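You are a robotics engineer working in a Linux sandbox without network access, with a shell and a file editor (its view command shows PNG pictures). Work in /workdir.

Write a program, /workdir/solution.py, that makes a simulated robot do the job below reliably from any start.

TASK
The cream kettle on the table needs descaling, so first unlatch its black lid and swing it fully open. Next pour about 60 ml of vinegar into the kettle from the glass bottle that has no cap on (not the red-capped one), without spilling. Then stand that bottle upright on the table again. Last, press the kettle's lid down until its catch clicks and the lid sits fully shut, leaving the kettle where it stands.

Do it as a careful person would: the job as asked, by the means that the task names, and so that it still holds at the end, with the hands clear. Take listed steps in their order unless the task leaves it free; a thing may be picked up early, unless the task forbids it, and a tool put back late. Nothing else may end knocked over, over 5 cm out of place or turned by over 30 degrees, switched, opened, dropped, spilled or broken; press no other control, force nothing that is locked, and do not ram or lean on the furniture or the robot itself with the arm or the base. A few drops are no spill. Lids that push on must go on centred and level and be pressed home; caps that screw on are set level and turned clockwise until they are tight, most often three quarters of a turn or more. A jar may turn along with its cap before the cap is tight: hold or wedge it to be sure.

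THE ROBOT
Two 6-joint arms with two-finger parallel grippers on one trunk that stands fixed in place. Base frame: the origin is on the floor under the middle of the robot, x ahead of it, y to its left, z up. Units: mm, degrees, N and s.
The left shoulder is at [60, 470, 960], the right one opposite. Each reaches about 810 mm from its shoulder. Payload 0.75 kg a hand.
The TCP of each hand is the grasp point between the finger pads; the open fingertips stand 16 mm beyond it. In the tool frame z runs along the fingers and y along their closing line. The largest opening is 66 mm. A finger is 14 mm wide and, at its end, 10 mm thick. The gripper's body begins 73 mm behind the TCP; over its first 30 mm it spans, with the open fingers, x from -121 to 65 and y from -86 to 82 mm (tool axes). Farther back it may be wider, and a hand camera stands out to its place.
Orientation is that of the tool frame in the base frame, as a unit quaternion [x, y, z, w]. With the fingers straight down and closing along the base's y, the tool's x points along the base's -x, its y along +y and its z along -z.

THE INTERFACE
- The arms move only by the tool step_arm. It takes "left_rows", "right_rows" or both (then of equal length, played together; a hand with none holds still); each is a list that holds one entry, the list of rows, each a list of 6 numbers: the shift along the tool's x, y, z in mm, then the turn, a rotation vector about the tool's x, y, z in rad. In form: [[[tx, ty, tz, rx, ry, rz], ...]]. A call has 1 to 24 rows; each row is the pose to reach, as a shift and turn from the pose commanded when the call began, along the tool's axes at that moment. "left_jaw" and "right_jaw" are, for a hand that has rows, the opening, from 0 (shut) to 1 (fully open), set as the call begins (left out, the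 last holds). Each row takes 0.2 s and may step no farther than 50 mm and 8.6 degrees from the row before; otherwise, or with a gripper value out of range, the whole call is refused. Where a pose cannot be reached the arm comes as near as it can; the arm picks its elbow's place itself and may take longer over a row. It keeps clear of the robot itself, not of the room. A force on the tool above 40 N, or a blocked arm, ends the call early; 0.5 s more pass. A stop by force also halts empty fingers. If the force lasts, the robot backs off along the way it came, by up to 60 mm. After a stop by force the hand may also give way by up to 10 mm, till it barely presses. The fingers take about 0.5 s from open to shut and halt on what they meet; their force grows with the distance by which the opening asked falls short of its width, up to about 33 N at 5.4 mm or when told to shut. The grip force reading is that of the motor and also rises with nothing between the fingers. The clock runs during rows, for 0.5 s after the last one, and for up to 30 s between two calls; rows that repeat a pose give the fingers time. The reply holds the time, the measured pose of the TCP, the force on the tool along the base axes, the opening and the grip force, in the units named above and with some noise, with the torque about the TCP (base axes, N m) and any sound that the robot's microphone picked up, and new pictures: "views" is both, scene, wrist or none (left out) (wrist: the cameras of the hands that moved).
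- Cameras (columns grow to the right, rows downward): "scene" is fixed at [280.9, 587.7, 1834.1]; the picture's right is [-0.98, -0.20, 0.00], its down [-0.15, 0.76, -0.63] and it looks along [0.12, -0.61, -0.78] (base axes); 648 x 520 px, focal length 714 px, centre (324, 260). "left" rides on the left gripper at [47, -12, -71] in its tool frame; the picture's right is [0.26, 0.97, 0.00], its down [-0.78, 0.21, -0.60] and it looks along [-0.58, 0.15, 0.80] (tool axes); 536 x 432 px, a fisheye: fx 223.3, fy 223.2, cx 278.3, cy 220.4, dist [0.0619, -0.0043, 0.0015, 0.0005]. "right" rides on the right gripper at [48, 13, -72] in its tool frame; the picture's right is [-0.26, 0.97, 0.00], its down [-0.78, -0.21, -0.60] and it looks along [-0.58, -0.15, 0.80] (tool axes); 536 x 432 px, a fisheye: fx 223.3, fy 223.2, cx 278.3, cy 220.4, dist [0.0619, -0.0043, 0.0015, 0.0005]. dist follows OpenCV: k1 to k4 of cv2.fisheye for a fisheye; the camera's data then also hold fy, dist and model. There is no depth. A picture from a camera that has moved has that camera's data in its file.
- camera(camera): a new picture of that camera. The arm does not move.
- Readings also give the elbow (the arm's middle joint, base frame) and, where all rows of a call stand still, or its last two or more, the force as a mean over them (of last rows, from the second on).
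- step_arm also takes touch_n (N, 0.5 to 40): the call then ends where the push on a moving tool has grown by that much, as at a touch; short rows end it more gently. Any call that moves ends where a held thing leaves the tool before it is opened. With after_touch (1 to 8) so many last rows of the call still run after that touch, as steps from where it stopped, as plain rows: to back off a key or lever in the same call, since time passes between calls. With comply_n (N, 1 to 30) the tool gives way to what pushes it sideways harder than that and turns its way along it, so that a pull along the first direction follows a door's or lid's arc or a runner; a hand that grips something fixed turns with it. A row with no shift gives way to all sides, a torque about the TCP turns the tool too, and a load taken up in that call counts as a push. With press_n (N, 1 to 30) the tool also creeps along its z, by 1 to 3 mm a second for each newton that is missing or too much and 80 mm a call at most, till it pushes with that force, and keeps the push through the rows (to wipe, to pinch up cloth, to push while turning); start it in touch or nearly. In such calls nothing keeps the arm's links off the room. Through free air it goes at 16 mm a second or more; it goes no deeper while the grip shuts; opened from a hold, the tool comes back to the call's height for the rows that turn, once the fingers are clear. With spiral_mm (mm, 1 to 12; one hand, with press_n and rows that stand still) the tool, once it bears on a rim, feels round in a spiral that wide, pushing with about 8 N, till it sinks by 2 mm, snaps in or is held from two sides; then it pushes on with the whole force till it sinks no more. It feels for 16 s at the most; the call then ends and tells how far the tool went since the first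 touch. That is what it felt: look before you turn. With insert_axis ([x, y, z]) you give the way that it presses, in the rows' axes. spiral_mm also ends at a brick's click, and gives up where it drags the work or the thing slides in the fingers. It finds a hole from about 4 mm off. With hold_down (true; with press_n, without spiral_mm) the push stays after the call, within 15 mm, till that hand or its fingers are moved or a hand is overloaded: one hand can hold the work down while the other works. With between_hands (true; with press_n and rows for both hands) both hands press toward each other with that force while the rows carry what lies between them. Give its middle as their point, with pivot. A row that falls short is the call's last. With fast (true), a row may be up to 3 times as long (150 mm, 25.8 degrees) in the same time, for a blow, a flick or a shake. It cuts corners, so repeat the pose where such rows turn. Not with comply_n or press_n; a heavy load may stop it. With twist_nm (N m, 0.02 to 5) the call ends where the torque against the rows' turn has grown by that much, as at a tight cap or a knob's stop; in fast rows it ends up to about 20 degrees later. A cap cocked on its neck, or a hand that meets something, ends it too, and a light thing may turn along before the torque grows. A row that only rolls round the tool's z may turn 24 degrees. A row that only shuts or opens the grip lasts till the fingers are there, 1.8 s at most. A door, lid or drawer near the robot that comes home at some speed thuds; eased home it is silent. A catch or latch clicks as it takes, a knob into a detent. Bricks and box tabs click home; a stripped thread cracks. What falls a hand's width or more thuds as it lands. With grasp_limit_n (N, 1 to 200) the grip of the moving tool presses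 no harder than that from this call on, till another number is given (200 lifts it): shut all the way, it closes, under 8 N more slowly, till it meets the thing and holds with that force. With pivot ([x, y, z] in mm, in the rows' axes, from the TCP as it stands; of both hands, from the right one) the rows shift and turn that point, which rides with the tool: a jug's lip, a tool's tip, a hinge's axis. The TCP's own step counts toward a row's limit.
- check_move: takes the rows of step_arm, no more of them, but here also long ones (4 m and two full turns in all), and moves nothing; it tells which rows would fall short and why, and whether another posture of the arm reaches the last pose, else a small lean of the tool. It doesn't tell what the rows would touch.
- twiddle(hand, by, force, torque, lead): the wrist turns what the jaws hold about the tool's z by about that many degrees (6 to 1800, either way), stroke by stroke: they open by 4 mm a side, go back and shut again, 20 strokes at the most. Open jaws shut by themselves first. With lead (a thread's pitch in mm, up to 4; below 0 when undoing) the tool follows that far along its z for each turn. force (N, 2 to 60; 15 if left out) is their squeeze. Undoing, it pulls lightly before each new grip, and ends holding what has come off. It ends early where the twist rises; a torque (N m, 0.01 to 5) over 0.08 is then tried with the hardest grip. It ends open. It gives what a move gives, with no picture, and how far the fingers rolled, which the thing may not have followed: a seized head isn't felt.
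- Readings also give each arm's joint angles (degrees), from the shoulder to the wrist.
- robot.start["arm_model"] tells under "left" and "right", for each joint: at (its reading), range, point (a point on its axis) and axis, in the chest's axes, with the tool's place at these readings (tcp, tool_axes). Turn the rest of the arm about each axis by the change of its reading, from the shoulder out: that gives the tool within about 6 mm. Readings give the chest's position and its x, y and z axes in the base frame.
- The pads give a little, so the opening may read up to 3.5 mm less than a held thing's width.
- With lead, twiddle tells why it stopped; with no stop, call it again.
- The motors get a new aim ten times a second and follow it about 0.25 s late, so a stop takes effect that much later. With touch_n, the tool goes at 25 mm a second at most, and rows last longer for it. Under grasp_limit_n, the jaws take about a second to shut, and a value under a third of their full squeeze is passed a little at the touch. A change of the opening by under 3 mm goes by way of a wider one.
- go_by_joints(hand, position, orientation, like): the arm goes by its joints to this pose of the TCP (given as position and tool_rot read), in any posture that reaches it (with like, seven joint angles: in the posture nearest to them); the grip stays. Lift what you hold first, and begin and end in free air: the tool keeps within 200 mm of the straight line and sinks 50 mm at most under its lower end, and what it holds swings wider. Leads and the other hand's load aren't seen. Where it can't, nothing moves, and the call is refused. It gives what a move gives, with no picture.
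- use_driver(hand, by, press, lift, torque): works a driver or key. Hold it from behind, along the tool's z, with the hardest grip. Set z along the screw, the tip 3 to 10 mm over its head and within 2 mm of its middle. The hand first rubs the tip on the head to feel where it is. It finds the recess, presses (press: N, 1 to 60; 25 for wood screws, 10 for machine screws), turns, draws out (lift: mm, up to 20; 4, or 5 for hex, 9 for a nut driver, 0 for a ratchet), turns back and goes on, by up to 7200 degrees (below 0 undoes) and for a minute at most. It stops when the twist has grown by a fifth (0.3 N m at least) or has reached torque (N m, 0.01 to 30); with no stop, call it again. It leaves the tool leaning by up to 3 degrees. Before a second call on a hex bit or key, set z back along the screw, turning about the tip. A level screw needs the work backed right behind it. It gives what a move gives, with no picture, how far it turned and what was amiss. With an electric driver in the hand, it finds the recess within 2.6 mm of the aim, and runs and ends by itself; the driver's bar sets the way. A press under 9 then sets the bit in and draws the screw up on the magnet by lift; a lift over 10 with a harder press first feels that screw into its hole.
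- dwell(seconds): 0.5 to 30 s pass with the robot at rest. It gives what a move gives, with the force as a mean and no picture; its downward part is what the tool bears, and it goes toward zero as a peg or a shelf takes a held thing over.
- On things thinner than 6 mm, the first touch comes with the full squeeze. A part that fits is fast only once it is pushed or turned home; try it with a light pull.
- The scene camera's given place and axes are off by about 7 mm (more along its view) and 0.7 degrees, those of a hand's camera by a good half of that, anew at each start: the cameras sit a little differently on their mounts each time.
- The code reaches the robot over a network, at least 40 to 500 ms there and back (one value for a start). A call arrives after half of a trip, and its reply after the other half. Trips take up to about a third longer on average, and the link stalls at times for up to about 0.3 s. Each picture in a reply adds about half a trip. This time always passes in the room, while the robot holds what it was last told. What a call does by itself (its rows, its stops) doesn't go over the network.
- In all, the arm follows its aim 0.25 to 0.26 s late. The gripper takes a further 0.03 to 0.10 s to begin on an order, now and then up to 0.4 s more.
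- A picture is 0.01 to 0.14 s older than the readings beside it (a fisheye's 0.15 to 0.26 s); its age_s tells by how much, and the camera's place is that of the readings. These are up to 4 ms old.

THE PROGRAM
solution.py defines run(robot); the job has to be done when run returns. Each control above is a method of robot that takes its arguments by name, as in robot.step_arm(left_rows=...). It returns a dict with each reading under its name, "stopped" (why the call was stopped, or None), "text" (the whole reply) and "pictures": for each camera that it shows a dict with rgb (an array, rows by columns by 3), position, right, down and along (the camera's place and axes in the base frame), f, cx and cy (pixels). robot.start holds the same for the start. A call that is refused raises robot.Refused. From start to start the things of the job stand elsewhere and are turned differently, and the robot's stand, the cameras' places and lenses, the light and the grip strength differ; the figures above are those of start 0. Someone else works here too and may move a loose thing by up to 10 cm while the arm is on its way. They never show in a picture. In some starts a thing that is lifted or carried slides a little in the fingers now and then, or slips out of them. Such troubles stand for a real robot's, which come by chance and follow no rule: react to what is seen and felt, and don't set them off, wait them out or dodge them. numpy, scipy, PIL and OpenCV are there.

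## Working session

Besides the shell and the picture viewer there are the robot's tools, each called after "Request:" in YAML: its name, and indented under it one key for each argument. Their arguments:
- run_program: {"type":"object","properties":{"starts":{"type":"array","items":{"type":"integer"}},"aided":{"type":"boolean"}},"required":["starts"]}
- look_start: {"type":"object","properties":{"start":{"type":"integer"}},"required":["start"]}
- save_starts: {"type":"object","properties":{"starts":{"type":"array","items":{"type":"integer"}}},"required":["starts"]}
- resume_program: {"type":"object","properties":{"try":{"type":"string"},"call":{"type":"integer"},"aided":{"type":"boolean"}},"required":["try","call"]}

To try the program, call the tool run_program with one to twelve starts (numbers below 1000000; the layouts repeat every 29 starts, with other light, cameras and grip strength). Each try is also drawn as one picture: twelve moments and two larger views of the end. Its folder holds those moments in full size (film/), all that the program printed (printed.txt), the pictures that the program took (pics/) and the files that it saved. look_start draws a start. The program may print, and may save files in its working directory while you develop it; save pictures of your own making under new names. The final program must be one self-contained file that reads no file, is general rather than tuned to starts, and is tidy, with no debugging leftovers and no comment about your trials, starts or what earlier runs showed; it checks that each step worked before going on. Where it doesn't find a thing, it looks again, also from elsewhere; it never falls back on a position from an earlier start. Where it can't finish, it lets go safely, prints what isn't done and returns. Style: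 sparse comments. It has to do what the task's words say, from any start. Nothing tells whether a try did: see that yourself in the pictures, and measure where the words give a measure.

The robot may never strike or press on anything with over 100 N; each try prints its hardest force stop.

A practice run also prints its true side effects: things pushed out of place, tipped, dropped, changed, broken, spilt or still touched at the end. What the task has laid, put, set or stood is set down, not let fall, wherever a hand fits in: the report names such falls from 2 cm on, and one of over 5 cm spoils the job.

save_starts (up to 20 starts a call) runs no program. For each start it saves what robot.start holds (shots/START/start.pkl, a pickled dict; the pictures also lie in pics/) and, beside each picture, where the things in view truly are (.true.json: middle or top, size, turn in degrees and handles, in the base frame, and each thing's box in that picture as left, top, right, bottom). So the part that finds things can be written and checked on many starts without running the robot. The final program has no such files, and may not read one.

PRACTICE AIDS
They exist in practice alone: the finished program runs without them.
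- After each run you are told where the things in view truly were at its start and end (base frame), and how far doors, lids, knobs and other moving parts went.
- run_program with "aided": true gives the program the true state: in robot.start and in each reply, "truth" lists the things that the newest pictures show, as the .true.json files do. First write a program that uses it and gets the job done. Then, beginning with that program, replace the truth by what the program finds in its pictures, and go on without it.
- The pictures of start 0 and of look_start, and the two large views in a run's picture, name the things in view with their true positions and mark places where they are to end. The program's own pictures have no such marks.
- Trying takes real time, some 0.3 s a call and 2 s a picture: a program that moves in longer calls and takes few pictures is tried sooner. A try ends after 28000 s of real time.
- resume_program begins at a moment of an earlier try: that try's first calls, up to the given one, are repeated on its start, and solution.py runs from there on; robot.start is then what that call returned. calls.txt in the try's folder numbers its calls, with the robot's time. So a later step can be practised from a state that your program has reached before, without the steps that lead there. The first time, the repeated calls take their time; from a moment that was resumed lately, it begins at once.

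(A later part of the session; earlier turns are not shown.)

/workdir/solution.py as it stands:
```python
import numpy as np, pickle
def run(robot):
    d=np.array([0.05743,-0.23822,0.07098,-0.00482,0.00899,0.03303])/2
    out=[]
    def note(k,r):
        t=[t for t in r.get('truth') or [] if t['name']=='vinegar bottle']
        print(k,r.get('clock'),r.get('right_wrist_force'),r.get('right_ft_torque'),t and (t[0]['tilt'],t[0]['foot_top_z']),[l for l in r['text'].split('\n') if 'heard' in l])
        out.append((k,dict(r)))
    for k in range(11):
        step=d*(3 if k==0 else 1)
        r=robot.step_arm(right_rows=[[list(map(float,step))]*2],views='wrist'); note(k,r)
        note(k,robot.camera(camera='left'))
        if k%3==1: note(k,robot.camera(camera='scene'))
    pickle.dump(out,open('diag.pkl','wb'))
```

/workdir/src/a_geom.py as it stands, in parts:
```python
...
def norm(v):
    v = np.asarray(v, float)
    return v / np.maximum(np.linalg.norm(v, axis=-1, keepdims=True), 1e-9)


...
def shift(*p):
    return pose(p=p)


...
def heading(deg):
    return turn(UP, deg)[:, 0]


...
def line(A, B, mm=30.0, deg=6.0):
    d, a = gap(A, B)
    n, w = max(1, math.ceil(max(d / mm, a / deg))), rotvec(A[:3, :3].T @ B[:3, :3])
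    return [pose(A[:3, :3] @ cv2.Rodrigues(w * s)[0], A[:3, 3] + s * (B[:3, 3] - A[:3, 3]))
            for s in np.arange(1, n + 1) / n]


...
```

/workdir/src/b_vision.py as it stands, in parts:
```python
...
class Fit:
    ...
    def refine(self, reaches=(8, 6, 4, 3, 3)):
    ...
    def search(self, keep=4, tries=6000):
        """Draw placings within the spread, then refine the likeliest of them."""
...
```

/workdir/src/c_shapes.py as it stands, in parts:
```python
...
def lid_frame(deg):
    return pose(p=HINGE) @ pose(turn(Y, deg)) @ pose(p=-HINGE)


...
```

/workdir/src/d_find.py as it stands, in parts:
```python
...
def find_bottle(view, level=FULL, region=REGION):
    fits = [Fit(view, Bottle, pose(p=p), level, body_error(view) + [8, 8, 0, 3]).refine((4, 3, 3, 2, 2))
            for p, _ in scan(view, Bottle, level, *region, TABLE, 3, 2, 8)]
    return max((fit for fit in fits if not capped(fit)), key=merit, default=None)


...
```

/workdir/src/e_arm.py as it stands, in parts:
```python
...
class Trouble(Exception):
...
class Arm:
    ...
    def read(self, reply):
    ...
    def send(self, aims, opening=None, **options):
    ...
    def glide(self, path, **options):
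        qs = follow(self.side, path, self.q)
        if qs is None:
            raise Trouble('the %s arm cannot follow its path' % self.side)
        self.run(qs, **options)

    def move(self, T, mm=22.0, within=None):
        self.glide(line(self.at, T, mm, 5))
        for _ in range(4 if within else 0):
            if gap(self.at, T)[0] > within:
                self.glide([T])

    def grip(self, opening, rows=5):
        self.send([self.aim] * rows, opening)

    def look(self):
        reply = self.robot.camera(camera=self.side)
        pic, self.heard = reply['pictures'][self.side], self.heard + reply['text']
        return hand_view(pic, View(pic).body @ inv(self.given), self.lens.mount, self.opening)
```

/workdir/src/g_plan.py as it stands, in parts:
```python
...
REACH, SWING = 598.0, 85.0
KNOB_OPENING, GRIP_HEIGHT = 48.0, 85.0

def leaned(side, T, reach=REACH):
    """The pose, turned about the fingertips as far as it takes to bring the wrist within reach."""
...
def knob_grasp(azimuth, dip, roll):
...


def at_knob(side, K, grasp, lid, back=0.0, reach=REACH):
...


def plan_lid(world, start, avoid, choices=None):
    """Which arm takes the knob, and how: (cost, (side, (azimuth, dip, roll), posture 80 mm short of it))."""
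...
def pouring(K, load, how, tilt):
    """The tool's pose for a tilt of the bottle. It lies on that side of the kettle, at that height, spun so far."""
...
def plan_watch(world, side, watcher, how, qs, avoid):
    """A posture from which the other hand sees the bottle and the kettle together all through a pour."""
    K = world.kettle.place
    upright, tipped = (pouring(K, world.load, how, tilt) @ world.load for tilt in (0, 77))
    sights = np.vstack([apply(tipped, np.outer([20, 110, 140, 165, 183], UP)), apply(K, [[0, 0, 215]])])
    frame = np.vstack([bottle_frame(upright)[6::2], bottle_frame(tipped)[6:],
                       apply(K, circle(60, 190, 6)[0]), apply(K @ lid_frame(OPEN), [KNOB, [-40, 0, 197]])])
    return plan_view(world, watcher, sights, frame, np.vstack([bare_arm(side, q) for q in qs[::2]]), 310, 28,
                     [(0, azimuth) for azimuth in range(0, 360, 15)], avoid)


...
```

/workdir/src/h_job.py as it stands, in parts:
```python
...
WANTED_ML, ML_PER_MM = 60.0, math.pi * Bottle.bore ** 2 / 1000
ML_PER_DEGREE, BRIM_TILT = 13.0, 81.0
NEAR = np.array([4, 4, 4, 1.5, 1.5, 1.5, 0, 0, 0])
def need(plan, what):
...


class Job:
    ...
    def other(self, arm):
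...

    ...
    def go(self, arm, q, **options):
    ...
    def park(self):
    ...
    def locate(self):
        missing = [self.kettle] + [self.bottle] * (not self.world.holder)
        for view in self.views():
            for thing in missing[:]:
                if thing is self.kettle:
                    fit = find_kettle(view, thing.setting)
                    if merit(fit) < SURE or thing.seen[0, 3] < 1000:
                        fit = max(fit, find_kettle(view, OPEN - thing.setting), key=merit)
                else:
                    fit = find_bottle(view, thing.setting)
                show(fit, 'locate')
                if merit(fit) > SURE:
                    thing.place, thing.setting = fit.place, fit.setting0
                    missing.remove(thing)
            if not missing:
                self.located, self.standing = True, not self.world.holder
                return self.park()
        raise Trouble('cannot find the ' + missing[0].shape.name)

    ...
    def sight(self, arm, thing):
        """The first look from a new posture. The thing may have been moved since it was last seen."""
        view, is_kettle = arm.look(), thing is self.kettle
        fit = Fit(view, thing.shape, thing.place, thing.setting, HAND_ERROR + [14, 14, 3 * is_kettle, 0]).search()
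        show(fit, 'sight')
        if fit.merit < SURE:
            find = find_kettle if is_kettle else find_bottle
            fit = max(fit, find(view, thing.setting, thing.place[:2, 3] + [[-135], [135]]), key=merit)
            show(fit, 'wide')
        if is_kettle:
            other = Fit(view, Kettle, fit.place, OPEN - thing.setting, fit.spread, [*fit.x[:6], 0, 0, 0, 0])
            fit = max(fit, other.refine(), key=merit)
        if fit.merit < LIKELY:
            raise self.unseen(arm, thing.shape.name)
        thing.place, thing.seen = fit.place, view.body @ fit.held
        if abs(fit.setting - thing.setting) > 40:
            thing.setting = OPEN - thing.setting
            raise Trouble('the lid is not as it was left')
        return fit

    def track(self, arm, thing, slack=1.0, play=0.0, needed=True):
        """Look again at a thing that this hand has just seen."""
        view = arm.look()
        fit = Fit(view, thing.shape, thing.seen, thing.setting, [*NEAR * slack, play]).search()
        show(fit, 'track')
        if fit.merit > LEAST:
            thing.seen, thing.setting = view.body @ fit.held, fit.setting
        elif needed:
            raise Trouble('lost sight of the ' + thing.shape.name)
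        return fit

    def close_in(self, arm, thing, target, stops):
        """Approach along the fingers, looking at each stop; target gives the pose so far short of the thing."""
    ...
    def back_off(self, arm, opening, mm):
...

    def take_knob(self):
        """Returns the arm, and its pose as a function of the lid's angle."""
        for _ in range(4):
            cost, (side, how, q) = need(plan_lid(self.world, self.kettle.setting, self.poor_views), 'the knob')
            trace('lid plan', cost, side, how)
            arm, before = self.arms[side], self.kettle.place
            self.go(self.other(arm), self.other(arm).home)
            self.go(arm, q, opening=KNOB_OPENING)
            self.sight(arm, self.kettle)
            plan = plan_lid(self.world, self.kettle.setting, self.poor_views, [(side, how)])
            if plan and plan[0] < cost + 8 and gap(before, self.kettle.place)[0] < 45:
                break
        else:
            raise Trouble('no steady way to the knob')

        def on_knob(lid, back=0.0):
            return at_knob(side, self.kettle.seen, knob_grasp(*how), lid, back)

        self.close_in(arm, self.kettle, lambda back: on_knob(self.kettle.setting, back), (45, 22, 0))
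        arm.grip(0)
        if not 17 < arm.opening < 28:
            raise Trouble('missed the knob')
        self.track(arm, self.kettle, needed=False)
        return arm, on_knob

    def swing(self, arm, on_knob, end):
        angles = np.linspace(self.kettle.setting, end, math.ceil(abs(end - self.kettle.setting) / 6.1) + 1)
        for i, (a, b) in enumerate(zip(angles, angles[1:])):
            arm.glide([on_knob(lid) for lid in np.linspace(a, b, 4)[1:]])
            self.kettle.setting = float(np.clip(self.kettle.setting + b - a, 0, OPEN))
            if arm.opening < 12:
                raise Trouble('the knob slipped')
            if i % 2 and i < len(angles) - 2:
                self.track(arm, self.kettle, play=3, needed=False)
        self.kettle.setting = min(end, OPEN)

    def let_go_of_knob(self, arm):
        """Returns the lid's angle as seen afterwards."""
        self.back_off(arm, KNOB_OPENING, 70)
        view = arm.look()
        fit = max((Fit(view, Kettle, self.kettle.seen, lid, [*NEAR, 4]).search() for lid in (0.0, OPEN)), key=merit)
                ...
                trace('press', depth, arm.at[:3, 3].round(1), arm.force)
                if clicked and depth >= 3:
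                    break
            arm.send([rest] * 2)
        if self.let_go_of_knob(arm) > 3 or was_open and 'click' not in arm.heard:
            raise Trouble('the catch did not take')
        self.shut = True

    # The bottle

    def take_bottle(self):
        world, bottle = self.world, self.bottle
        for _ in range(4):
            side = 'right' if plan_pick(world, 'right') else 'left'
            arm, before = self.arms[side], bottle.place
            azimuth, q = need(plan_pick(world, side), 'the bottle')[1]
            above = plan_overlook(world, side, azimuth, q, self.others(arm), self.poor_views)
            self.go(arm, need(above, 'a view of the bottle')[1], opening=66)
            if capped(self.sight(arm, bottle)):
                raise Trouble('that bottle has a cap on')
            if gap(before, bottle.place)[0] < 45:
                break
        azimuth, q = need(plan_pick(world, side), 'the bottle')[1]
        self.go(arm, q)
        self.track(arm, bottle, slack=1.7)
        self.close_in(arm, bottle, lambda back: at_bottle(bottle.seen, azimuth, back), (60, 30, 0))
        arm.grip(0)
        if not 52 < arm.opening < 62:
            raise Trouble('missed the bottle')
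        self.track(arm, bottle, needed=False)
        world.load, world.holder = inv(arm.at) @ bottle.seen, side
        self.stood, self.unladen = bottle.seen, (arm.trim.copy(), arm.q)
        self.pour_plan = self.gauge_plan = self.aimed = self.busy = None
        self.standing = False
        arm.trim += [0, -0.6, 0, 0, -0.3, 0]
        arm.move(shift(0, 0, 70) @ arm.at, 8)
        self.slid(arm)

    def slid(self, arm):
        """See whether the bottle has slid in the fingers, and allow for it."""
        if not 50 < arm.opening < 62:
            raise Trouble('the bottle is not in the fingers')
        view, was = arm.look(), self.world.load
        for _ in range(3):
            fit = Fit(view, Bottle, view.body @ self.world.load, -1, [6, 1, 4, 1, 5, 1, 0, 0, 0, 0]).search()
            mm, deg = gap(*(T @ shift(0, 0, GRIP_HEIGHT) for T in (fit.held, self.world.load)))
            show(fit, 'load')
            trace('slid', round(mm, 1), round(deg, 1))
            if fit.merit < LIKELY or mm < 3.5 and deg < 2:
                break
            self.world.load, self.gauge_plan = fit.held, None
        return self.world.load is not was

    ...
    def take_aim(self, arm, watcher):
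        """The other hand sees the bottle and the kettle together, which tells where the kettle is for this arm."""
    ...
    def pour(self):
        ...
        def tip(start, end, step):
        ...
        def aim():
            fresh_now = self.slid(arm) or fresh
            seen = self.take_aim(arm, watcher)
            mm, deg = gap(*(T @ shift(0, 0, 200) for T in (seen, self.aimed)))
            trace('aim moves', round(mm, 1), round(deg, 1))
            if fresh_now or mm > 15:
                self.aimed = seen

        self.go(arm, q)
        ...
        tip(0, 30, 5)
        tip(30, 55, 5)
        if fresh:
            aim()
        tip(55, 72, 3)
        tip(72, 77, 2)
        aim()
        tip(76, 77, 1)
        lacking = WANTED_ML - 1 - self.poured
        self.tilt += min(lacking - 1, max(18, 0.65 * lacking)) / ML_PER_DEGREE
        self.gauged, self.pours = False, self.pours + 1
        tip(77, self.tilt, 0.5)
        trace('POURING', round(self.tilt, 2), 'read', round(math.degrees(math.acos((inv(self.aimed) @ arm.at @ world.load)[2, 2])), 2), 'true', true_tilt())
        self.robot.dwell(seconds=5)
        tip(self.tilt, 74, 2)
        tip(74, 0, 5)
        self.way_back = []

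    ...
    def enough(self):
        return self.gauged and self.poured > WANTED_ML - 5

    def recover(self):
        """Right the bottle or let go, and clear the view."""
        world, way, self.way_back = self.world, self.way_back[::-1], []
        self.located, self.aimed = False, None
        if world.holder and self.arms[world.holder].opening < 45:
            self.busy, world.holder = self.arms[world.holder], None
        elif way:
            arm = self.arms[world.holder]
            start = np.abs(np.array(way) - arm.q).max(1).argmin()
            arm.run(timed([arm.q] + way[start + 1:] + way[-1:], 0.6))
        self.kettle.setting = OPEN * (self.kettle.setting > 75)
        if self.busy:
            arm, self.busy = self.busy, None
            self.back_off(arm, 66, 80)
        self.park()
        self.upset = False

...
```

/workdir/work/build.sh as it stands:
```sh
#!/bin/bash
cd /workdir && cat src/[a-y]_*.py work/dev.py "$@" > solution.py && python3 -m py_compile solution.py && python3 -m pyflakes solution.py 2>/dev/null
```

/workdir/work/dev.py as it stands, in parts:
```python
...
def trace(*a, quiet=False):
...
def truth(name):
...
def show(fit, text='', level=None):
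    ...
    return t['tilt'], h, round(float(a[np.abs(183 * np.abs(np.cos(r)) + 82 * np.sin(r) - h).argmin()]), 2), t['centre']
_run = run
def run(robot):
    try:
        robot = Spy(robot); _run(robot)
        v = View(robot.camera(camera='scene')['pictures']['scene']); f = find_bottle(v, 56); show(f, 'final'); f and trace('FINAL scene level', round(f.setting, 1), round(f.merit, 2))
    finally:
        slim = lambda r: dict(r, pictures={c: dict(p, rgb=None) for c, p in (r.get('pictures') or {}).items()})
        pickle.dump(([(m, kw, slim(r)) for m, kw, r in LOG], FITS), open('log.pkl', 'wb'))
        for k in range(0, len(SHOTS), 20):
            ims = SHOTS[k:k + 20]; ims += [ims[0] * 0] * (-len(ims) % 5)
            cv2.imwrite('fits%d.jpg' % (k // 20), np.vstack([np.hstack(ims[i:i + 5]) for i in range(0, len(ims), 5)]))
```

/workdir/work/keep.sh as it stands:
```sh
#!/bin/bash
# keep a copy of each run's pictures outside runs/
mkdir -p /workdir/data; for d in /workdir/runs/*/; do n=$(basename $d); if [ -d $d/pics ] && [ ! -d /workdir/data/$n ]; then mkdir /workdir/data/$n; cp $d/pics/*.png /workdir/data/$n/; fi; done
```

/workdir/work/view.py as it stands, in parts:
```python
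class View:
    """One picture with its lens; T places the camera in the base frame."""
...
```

Request:
resume_program:
  try: "015_start5"
  call: 82
  aided: true

```text
start 5: the program ran to its end; ended at 224 s after 26 calls; force stops 0; side effects: vinegar tipped; vinegar is still touched; picture: runs/016_start5/film.png
truly, at the start (base frame, mm): kettle lid middle [383.0, 123.0, 1019.0], turned to -0.0 degrees (shut 0.0, open 82.0); vinegar bottle middle [352.0, -111.0, 911.0], turned -8.0 degrees; kettle middle [367.0, 100.0, 918.0], turned -123.0 degrees; work table top [630.0, 250.0, 820.0], turned -90.0 degrees; kettle switch middle [273.0, 133.0, 842.0], turned to -0.0 degrees (shut 0.0, open 14.0); lid middle [350.0, -250.0, 828.0], turned -90.0 degrees
truly, at the end (base frame, mm): kettle lid middle [359.0, 77.0, 1076.0], turned to 81.8 degrees (shut 0.0, open 82.0); vinegar bottle middle [273.0, 141.0, 1165.0], turned 78.0 degrees; kettle middle [369.0, 96.0, 918.0], turned -120.0 degrees; work table top [630.0, 250.0, 820.0], turned -90.0 degrees; kettle switch middle [274.0, 124.0, 842.0], turned to 0.0 degrees (shut 0.0, open 14.0)
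truly, parts that move: kettle lid turns from 0 (shut) to 82 (open) degrees: -0 at the start, -0 to 82 on the way, 81.8 at the end; kettle switch turns from 0 (shut) to 14 (open) degrees: -0 at the start, -0 to -0 on the way, 0 at the end; right table drawer slides from 0 (shut) to 320 (open) mm: 0 at the start, 0 to 0 on the way, 0 at the end
0 203.6 [-2.3, -2.2, -0.9] [0.18, -0.33, -0.31] (80, [1119.0, 1214.0]) []
0 None None None (80, [1119.0, 1214.0]) []
1 205.4 [-1.3, 2.6, 1.6] [0.21, -0.28, -0.35] (81, [1122.0, 1214.0]) []
1 None None None (81, [1121.0, 1213.0]) []
1 None None None (81, [1121.0, 1213.0]) []
2 207.5 [2.8, 3.5, 2.3] [-0.33, -0.13, 0.36] (81, [1120.0, 1211.0]) []
2 None None None (81, [1120.0, 1210.0]) []
3 209.3 [-3.4, -5.0, -3.0] [0.15, -0.12, -0.22] (83, [1122.0, 1208.0]) []
3 None None None (83, [1122.0, 1207.0]) []
4 211.1 [-1.6, -2.1, -2.1] [0.08, -0.05, -0.06] (84, [1124.0, 1207.0]) []
4 None None None (84, [1124.0, 1206.0]) []
4 None None None (84, [1123.0, 1206.0]) []
5 213.3 [-6.1, -6.8, -4.0] [0.28, -0.2, -0.35] (85, [1125.0, 1205.0]) []
5 None None None (85, [1125.0, 1205.0]) []
6 215.1 [-1.0, -0.1, -0.7] [0.05, -0.18, -0.13] (85, [1126.0, 1203.0]) []
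6 None None None (85, [1126.0, 1203.0]) []
7 216.8 [0.0, -0.4, 0.6] [-0.05, -0.04, 0.01] (87, [1128.0, 1201.0]) []
7 None None None (87, [1128.0, 1201.0]) []
7 None None None (87, [1128.0, 1201.0]) []
8 219.1 [-1.4, -0.3, 0.5] [0.12, -0.22, -0.3] (88, [1131.0, 1201.0]) []
8 None None None (88, [1130.0, 1201.0]) []
9 220.8 [-6.2, -5.5, -2.9] [0.17, -0.28, -0.36] (89, [1131.0, 1198.0]) []
9 None None None (89, [1131.0, 1198.0]) []
10 222.6 [-1.9, -1.5, 0.4] [-0.05, -0.13, -0.09] (90, [1133.0, 1197.0]) []
10 None None None (90, [1134.0, 1197.0]) []
10 None None None (90, [1133.0, 1197.0]) []
```

```bash
cd /workdir/work; ./keep.sh; cat > k3.py <<'E'
from u2 import *
out=pickle.load(open('/workdir/runs/016_start5/diag.pkl','rb'))
P={}
for k,r in out:
    for c,p in r['pictures'].items(): P[k,c]=p
ims=[cv2.resize(P[k,c]['rgb'][:,:,::-1],(536,432)) for k in (1,7) for c in ('right','left','scene')]
cv2.imwrite('k3.jpg',np.vstack([np.hstack(ims[:3]),np.hstack(ims[3:])]),[1,92])
E
python k3.py
```

```text
(no output)
```

View /workdir/work/k3.jpg

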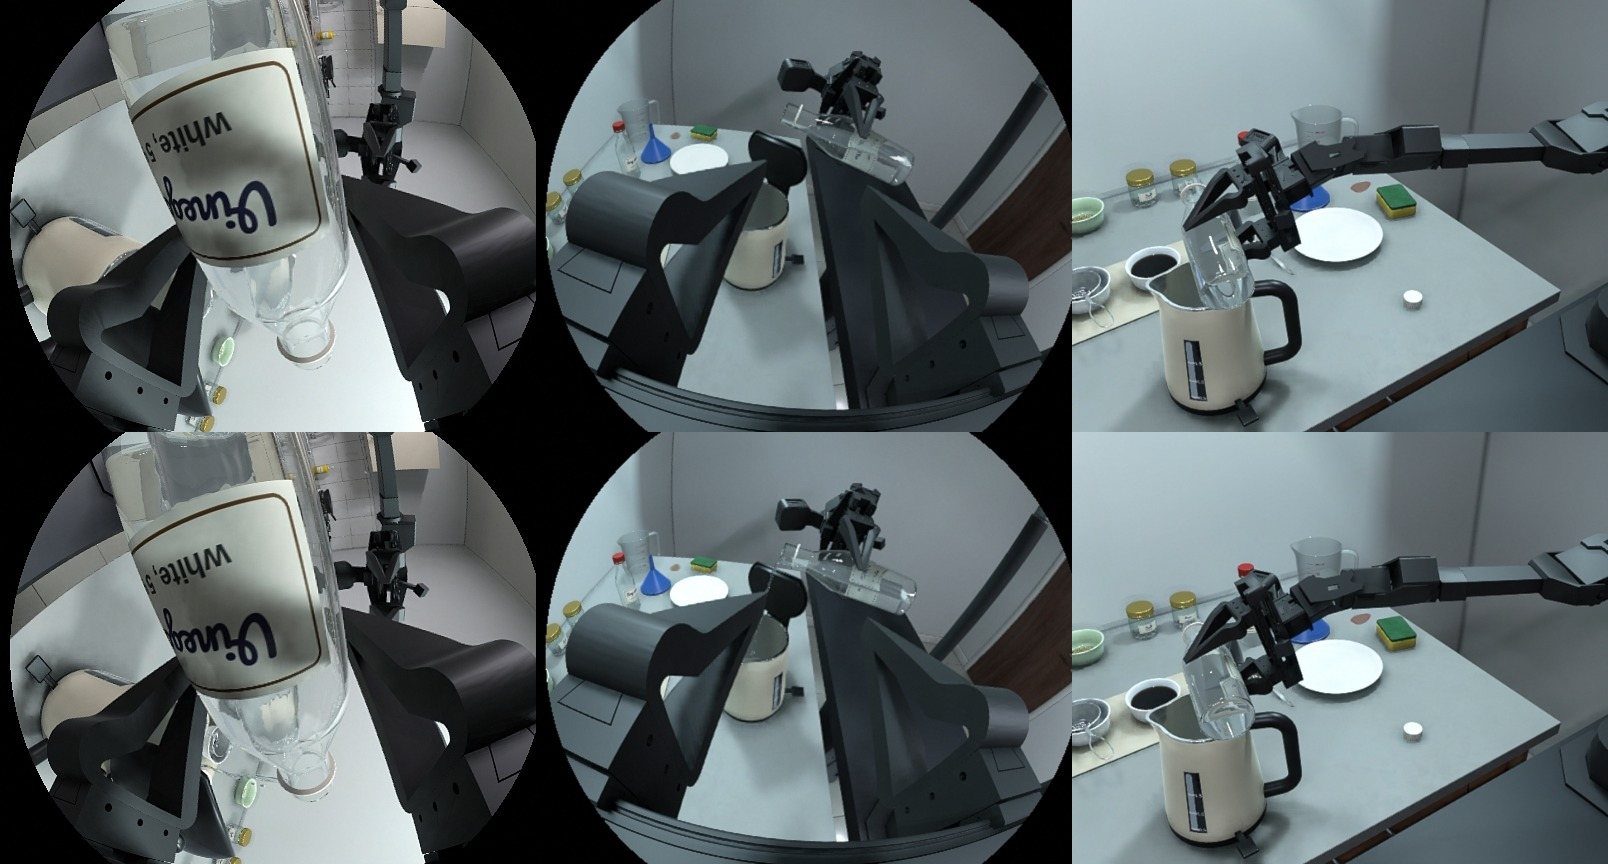

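```bash
cd /workdir/work; cat >> k3.py <<'E'
tl=[80,81,81.5,83,84,85,85.5,87,88,89,90]
ks=[1,3,4,5,6,7,8,10]
a=[cv2.resize(gam(P[k,'left']['rgb'][95:235,205:305,::-1],.7),None,fx=2,fy=2,interpolation=cv2.INTER_CUBIC) for k in ks]
b=[cv2.resize(P[k,'right']['rgb'][270:400,200:400,::-1],None,fx=2,fy=2,interpolation=cv2.INTER_CUBIC) for k in ks]
for im,k in zip(a+b,ks+ks): cv2.putText(im,str(tl[k]),(4,16),0,.5,(0,0,255),1)
cv2.imwrite('k3.jpg',np.vstack([np.hstack(a),np.hstack(b[:4]),np.hstack(b[4:])]),[1,92])
E
python k3.py
```

```text
(no output)
```

View /workdir/work/k3.jpg

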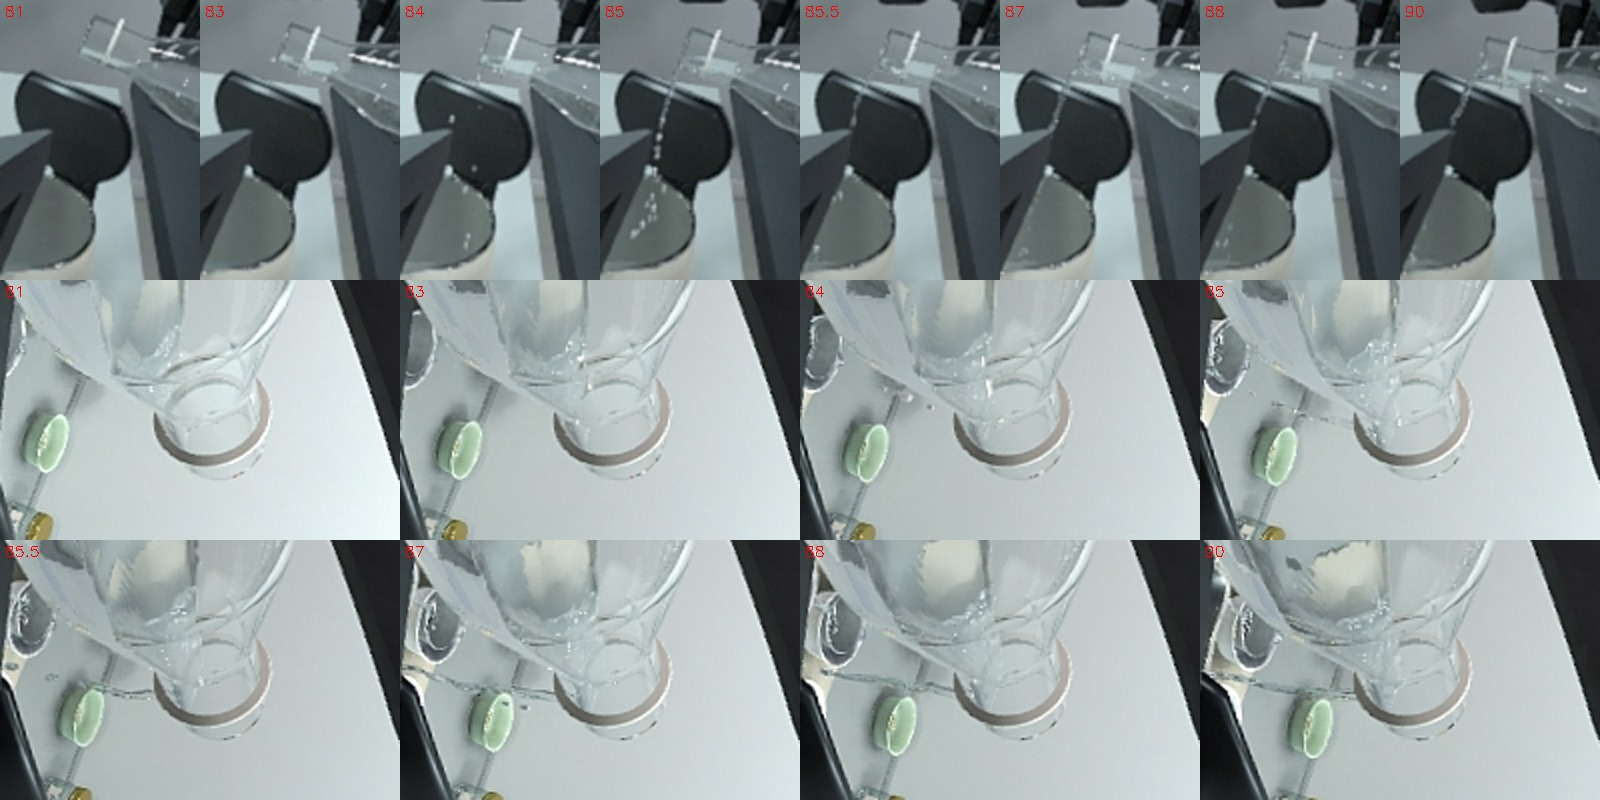

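```bash
cd /workdir; python - <<'E'
import re
def sub(path, old, new):
    s=open(path).read(); assert s.count(old)==1,(path,old,s.count(old)); open(path,'w').write(s.replace(old,new))
J='src/h_job.py'
s=open(J).read()
a=s.index("    def take_knob(self):"); b=s.index("    # The bottle")
s=s[:a]+'''    def take_knob(self):
        for _ in range(4):
            cost, (side, how, q) = need(plan_lid(self.world, self.kettle.setting, self.poor_views), 'the knob')
            trace('lid plan', cost, side, how)
            arm, before = self.arms[side], self.kettle.place
            self.go(self.other(arm), self.other(arm).home)
            self.go(arm, q, opening=KNOB_OPENING)
            self.sight(arm, self.kettle)
            plan = plan_lid(self.world, self.kettle.setting, self.poor_views, [(side, how)])
            if plan and plan[0] < cost + 8 and gap(before, self.kettle.place)[0] < 45:
                break
        else:
            raise Trouble('no steady way to the knob')
        grasp = knob_grasp(*how)
        self.close_in(arm, self.kettle, lambda back: at_knob(side, self.kettle.seen, grasp, self.kettle.setting, back),
                      (45, 22, 0))
        arm.grip(0, KNOB_GRIP)
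        if not 17 < arm.opening < 28:
            raise Trouble('missed the knob')
        return arm, grasp

    def swing(self, arm, grasp, end):
        """Carry the knob round the hinge. The readings' angles are off, so the arc is laid on the upright kettle."""
        kettle, start = self.kettle, self.kettle.setting
        knob = lid_frame(start) @ shift(*KNOB)
        K = shift(*(kettle.seen @ knob - kettle.place @ knob)[:3, 3]) @ kettle.place
        offset = inv(at_knob(arm.side, K, grasp, start)) @ arm.at
        for lids in np.array_split(np.linspace(start, end, math.ceil(abs(end - start) / 2) + 2)[1:], 1 + 3 * (start != end)):
            arm.glide([leaned(arm.side, at_knob(arm.side, K, grasp, lid) @ offset) for lid in lids])
            kettle.setting = min(lids[-1], OPEN)
            trace('swung', lids[-1].round(), arm.opening, truth('kettle lid').get('now'), [truth('kettle').get(k) for k in ('centre', 'yaw', 'tilt')])
            if arm.opening < 12:
                raise Trouble('the knob slipped')
        kettle.seen = arm.at @ inv(at_knob(arm.side, K, grasp, end)) @ K

    def let_go_of_knob(self, arm):
        """Returns the lid's angle as seen afterwards."""
        self.back_off(arm, KNOB_OPENING, 70)
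        view = arm.look()
        fit = max((Fit(view, Kettle, self.kettle.seen, lid, [*NEAR * 1.5, 4]).search() for lid in (0.0, OPEN)), key=merit)
        show(fit, 'after')
        if fit.merit < LEAST:
            raise Trouble('cannot see the lid')
        self.kettle.setting, self.located = fit.setting0, False
        return fit.setting

    def open_lid(self):
        arm, grasp = self.take_knob()
        self.swing(arm, grasp, SWING)
        arm.heard = ''
        if self.let_go_of_knob(arm) < OPEN - 8 or 'click' in arm.heard:
            raise Trouble('the lid did not stay open')
        self.opened = True
        self.park()

    def shut_lid(self):
        arm, grasp = self.take_knob()
        arm.heard, was_open = '', self.kettle.setting > 40
        self.swing(arm, grasp, 0.0)
        rest = arm.aim
        with contextlib.suppress(Overload):
            for depth in range(1, 13 if was_open else 7):
                clicked = 'click' in arm.heard
                arm.send([shift(0, 0, -3 * depth) @ rest] * 2)
                trace('press', depth, arm.at[:3, 3].round(1), arm.force, truth('kettle lid').get('now'))
                if clicked and depth >= 3:
                    break
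        arm.send([arm.aim] * 2 + line(arm.aim, rest, 8), KNOB_OPENING)
        if self.let_go_of_knob(arm) > 3 or was_open and 'click' not in arm.heard:
            raise Trouble('the catch did not take')
        self.shut = True

'''+s[b:]
open(J,'w').write(s)
sub(J,"[14, 14, 3 * is_kettle, 0]","[14, 14, 1.5 * is_kettle, 0]")
sub(J,"def track(self, arm, thing, slack=1.0, play=0.0, needed=True):","def track(self, arm, thing, slack=1.0, needed=True):")
sub(J,"[*NEAR * slack, play]).search()","[*NEAR * slack, 0]).search()")
sub(J,"            thing.seen, thing.setting = view.body @ fit.held, fit.setting\n","            thing.seen = view.body @ fit.held\n")
sub(J,"[6, 1, 4, 1, 5, 1, 0, 0, 0, 0]","[6, 0, 4, 0, 5, 0, 0, 0, 0, 0]")
sub(J,"        self.standing = True\n        self.park()","        self.standing, self.located = True, False\n        self.park()")
sub(J,"ML_PER_DEGREE, BRIM_TILT = 13.0, 81.0","ML_PER_DEGREE, BRIM_TILT = 14.0, 80.8")
sub(J,'''            fresh_now = self.slid(arm) or fresh
            seen = self.take_aim(arm, watcher)
            mm, deg = gap(*(T @ shift(0, 0, 200) for T in (seen, self.aimed)))
            trace('aim moves', round(mm, 1), round(deg, 1))
            if fresh_now or mm > 15:
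                self.aimed = seen
''','''            self.slid(arm)
            seen, lip = self.take_aim(arm, watcher), arm.at @ world.load @ shift(0, 0, 183)
            miss = (lip - self.aimed @ inv(seen) @ lip)[:3, 3]
            trace('aim moves', miss.round(1), round(gap(seen, self.aimed)[1], 1))
            # Once pouring has begun the angles stay as they are, for each dose builds on the last one's tilt.
            self.aimed = seen if fresh else shift(*miss * np.clip(np.linalg.norm(miss) / 8 - 1, 0, 1)) @ self.aimed
''')
sub(J,'''        self.go(arm, q)
        aim()
        arm.move(pouring(self.aimed, world.load, how, 0), 10)
        self.way_back = [arm.q]
        tip(0, 30, 5)
        tip(30, 55, 5)
        if fresh:
            aim()
''','''        self.go(arm, q)
        if fresh:
            aim()
        arm.move(pouring(self.aimed, world.load, how, 0), 10)
        self.way_back = [arm.q]
        tip(0, 30, 5)
        tip(30, 55, 5)
        aim()
''')
sub(J,"self.tilt += min(lacking - 1, max(18, 0.65 * lacking)) / ML_PER_DEGREE","self.tilt += min(lacking, max(18, 0.65 * lacking)) / ML_PER_DEGREE")
sub(J,"lacking = WANTED_ML - 1 - self.poured","lacking = WANTED_ML - self.poured")
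sub(J,"self.poured > WANTED_ML - 5","self.poured > WANTED_ML - 6")
sub('src/e_arm.py','''    def grip(self, opening, rows=5):
        self.send([self.aim] * rows, opening)''','''    def grip(self, opening, force=200):
        self.send([self.aim] * (5 if opening else 8), opening, grasp_limit_n=force)''')
sub('src/g_plan.py',"KNOB_OPENING, GRIP_HEIGHT = 48.0, 85.0","KNOB_OPENING, KNOB_GRIP, GRIP_HEIGHT = 48.0, 12.0, 85.0")
sub('src/g_plan.py',"[(0, azimuth) for azimuth in range(0, 360, 15)], avoid)","[(8 * abs(heading(azimuth) @ tipped[:3, 2]), azimuth) for azimuth in range(0, 360, 15)], avoid)")
sub('work/dev.py',"f = find_bottle(v, 56); show(f, 'final'); f and trace('FINAL scene level', round(f.setting, 1), round(f.merit, 2))","f = scene_level(v); f0 = scene_level(View(robot.start['pictures']['scene'])); show(f, 'final'); f and trace('FINAL scene level %.1f (%.2f) from %.1f: %.0f ml' % (f.setting, f.merit, f0.setting, (f0.setting - f.setting) * ML_PER_MM))")
sub('work/dev.py',"_run = run\n","""def scene_level(v):
    f = max((find_bottle(v, lv) for lv in (55, 80)), key=merit)
    return f and max((Fit(v, Bottle, f.place, lv, SCENE_ERROR + [3, 3, 0, 3]).refine((3, 3, 2, 2)) for lv in range(20, 90, 3)), key=merit)
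_run = run
""")
E
cat work/build.sh; grep -n "def slid" -A16 src/h_job.py; grep -n "slid(" src/h_job.py
```

```text
#!/bin/bash
cd /workdir && cat src/[a-y]_*.py work/dev.py "$@" > solution.py && python3 -m py_compile solution.py && python3 -m pyflakes solution.py 2>/dev/null
238:    def slid(self, arm):
239-        """See whether the bottle has slid in the fingers, and allow for it."""
240-        if not 50 < arm.opening < 62:
241-            raise Trouble('the bottle is not in the fingers')
242-        view, was = arm.look(), self.world.load
243-        for _ in range(3):
244-            fit = Fit(view, Bottle, view.body @ self.world.load, -1, [6, 0, 4, 0, 5, 0, 0, 0, 0, 0]).search()
245-            mm, deg = gap(*(T @ shift(0, 0, GRIP_HEIGHT) for T in (fit.held, self.world.load)))
246-            show(fit, 'load')
247-            trace('slid', round(mm, 1), round(deg, 1))
248-            if fit.merit < LIKELY or mm < 3.5 and deg < 2:
249-                break
250-            self.world.load, self.gauge_plan = fit.held, None
251-        return self.world.load is not was
252-
253-    def gauge(self):
254-        """Hold the bottle upright before the other hand's camera, and read how much has left it."""
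236:        self.slid(arm)
238:    def slid(self, arm):
261:            if not self.slid(arm):
326:            self.slid(arm)
359:        self.slid(arm)
362:        self.slid(arm)
```

```bash
cd /workdir; sed -i 's/        self.located, self.aimed = False, None/        self.located = False/' src/h_job.py; work/build.sh
cat > work/s.sh <<'E'
#!/bin/bash
# one-screen summary per try of a run
for d in $(ls -d /workdir/runs/$1_start* | sort -t t -k3 -n); do echo "== $(basename $d)"
grep -E "Trouble|STOPPED|Traceback|Error|Not done|FINAL" $d/printed.txt | cut -c1-150
grep -E "lid plan|pour plan" $d/printed.txt | sed -e 's/^#[0-9]* [0-9]*s //; s/\([0-9]\.[0-9]\)[0-9]*/\1/g; s/  */ /g' | tr '\n' ';'; echo
grep -E "GAUGED|POURING" $d/printed.txt | sed -e 's/.*GAUGED \([0-9.]*\) mm, \([-0-9.]*\) ml.*/[\1mm \2ml]/; s/.*POURING \([0-9.]*\) read [0-9.]* true ([0-9]*, [0-9.]*, \([0-9.]*\),.*/\1(\2)/; s/.*POURING \([0-9.]*\) .*/\1/' | tr '\n' ' '; echo
done
E
chmod +x work/s.sh
```

```text
(no output)
```

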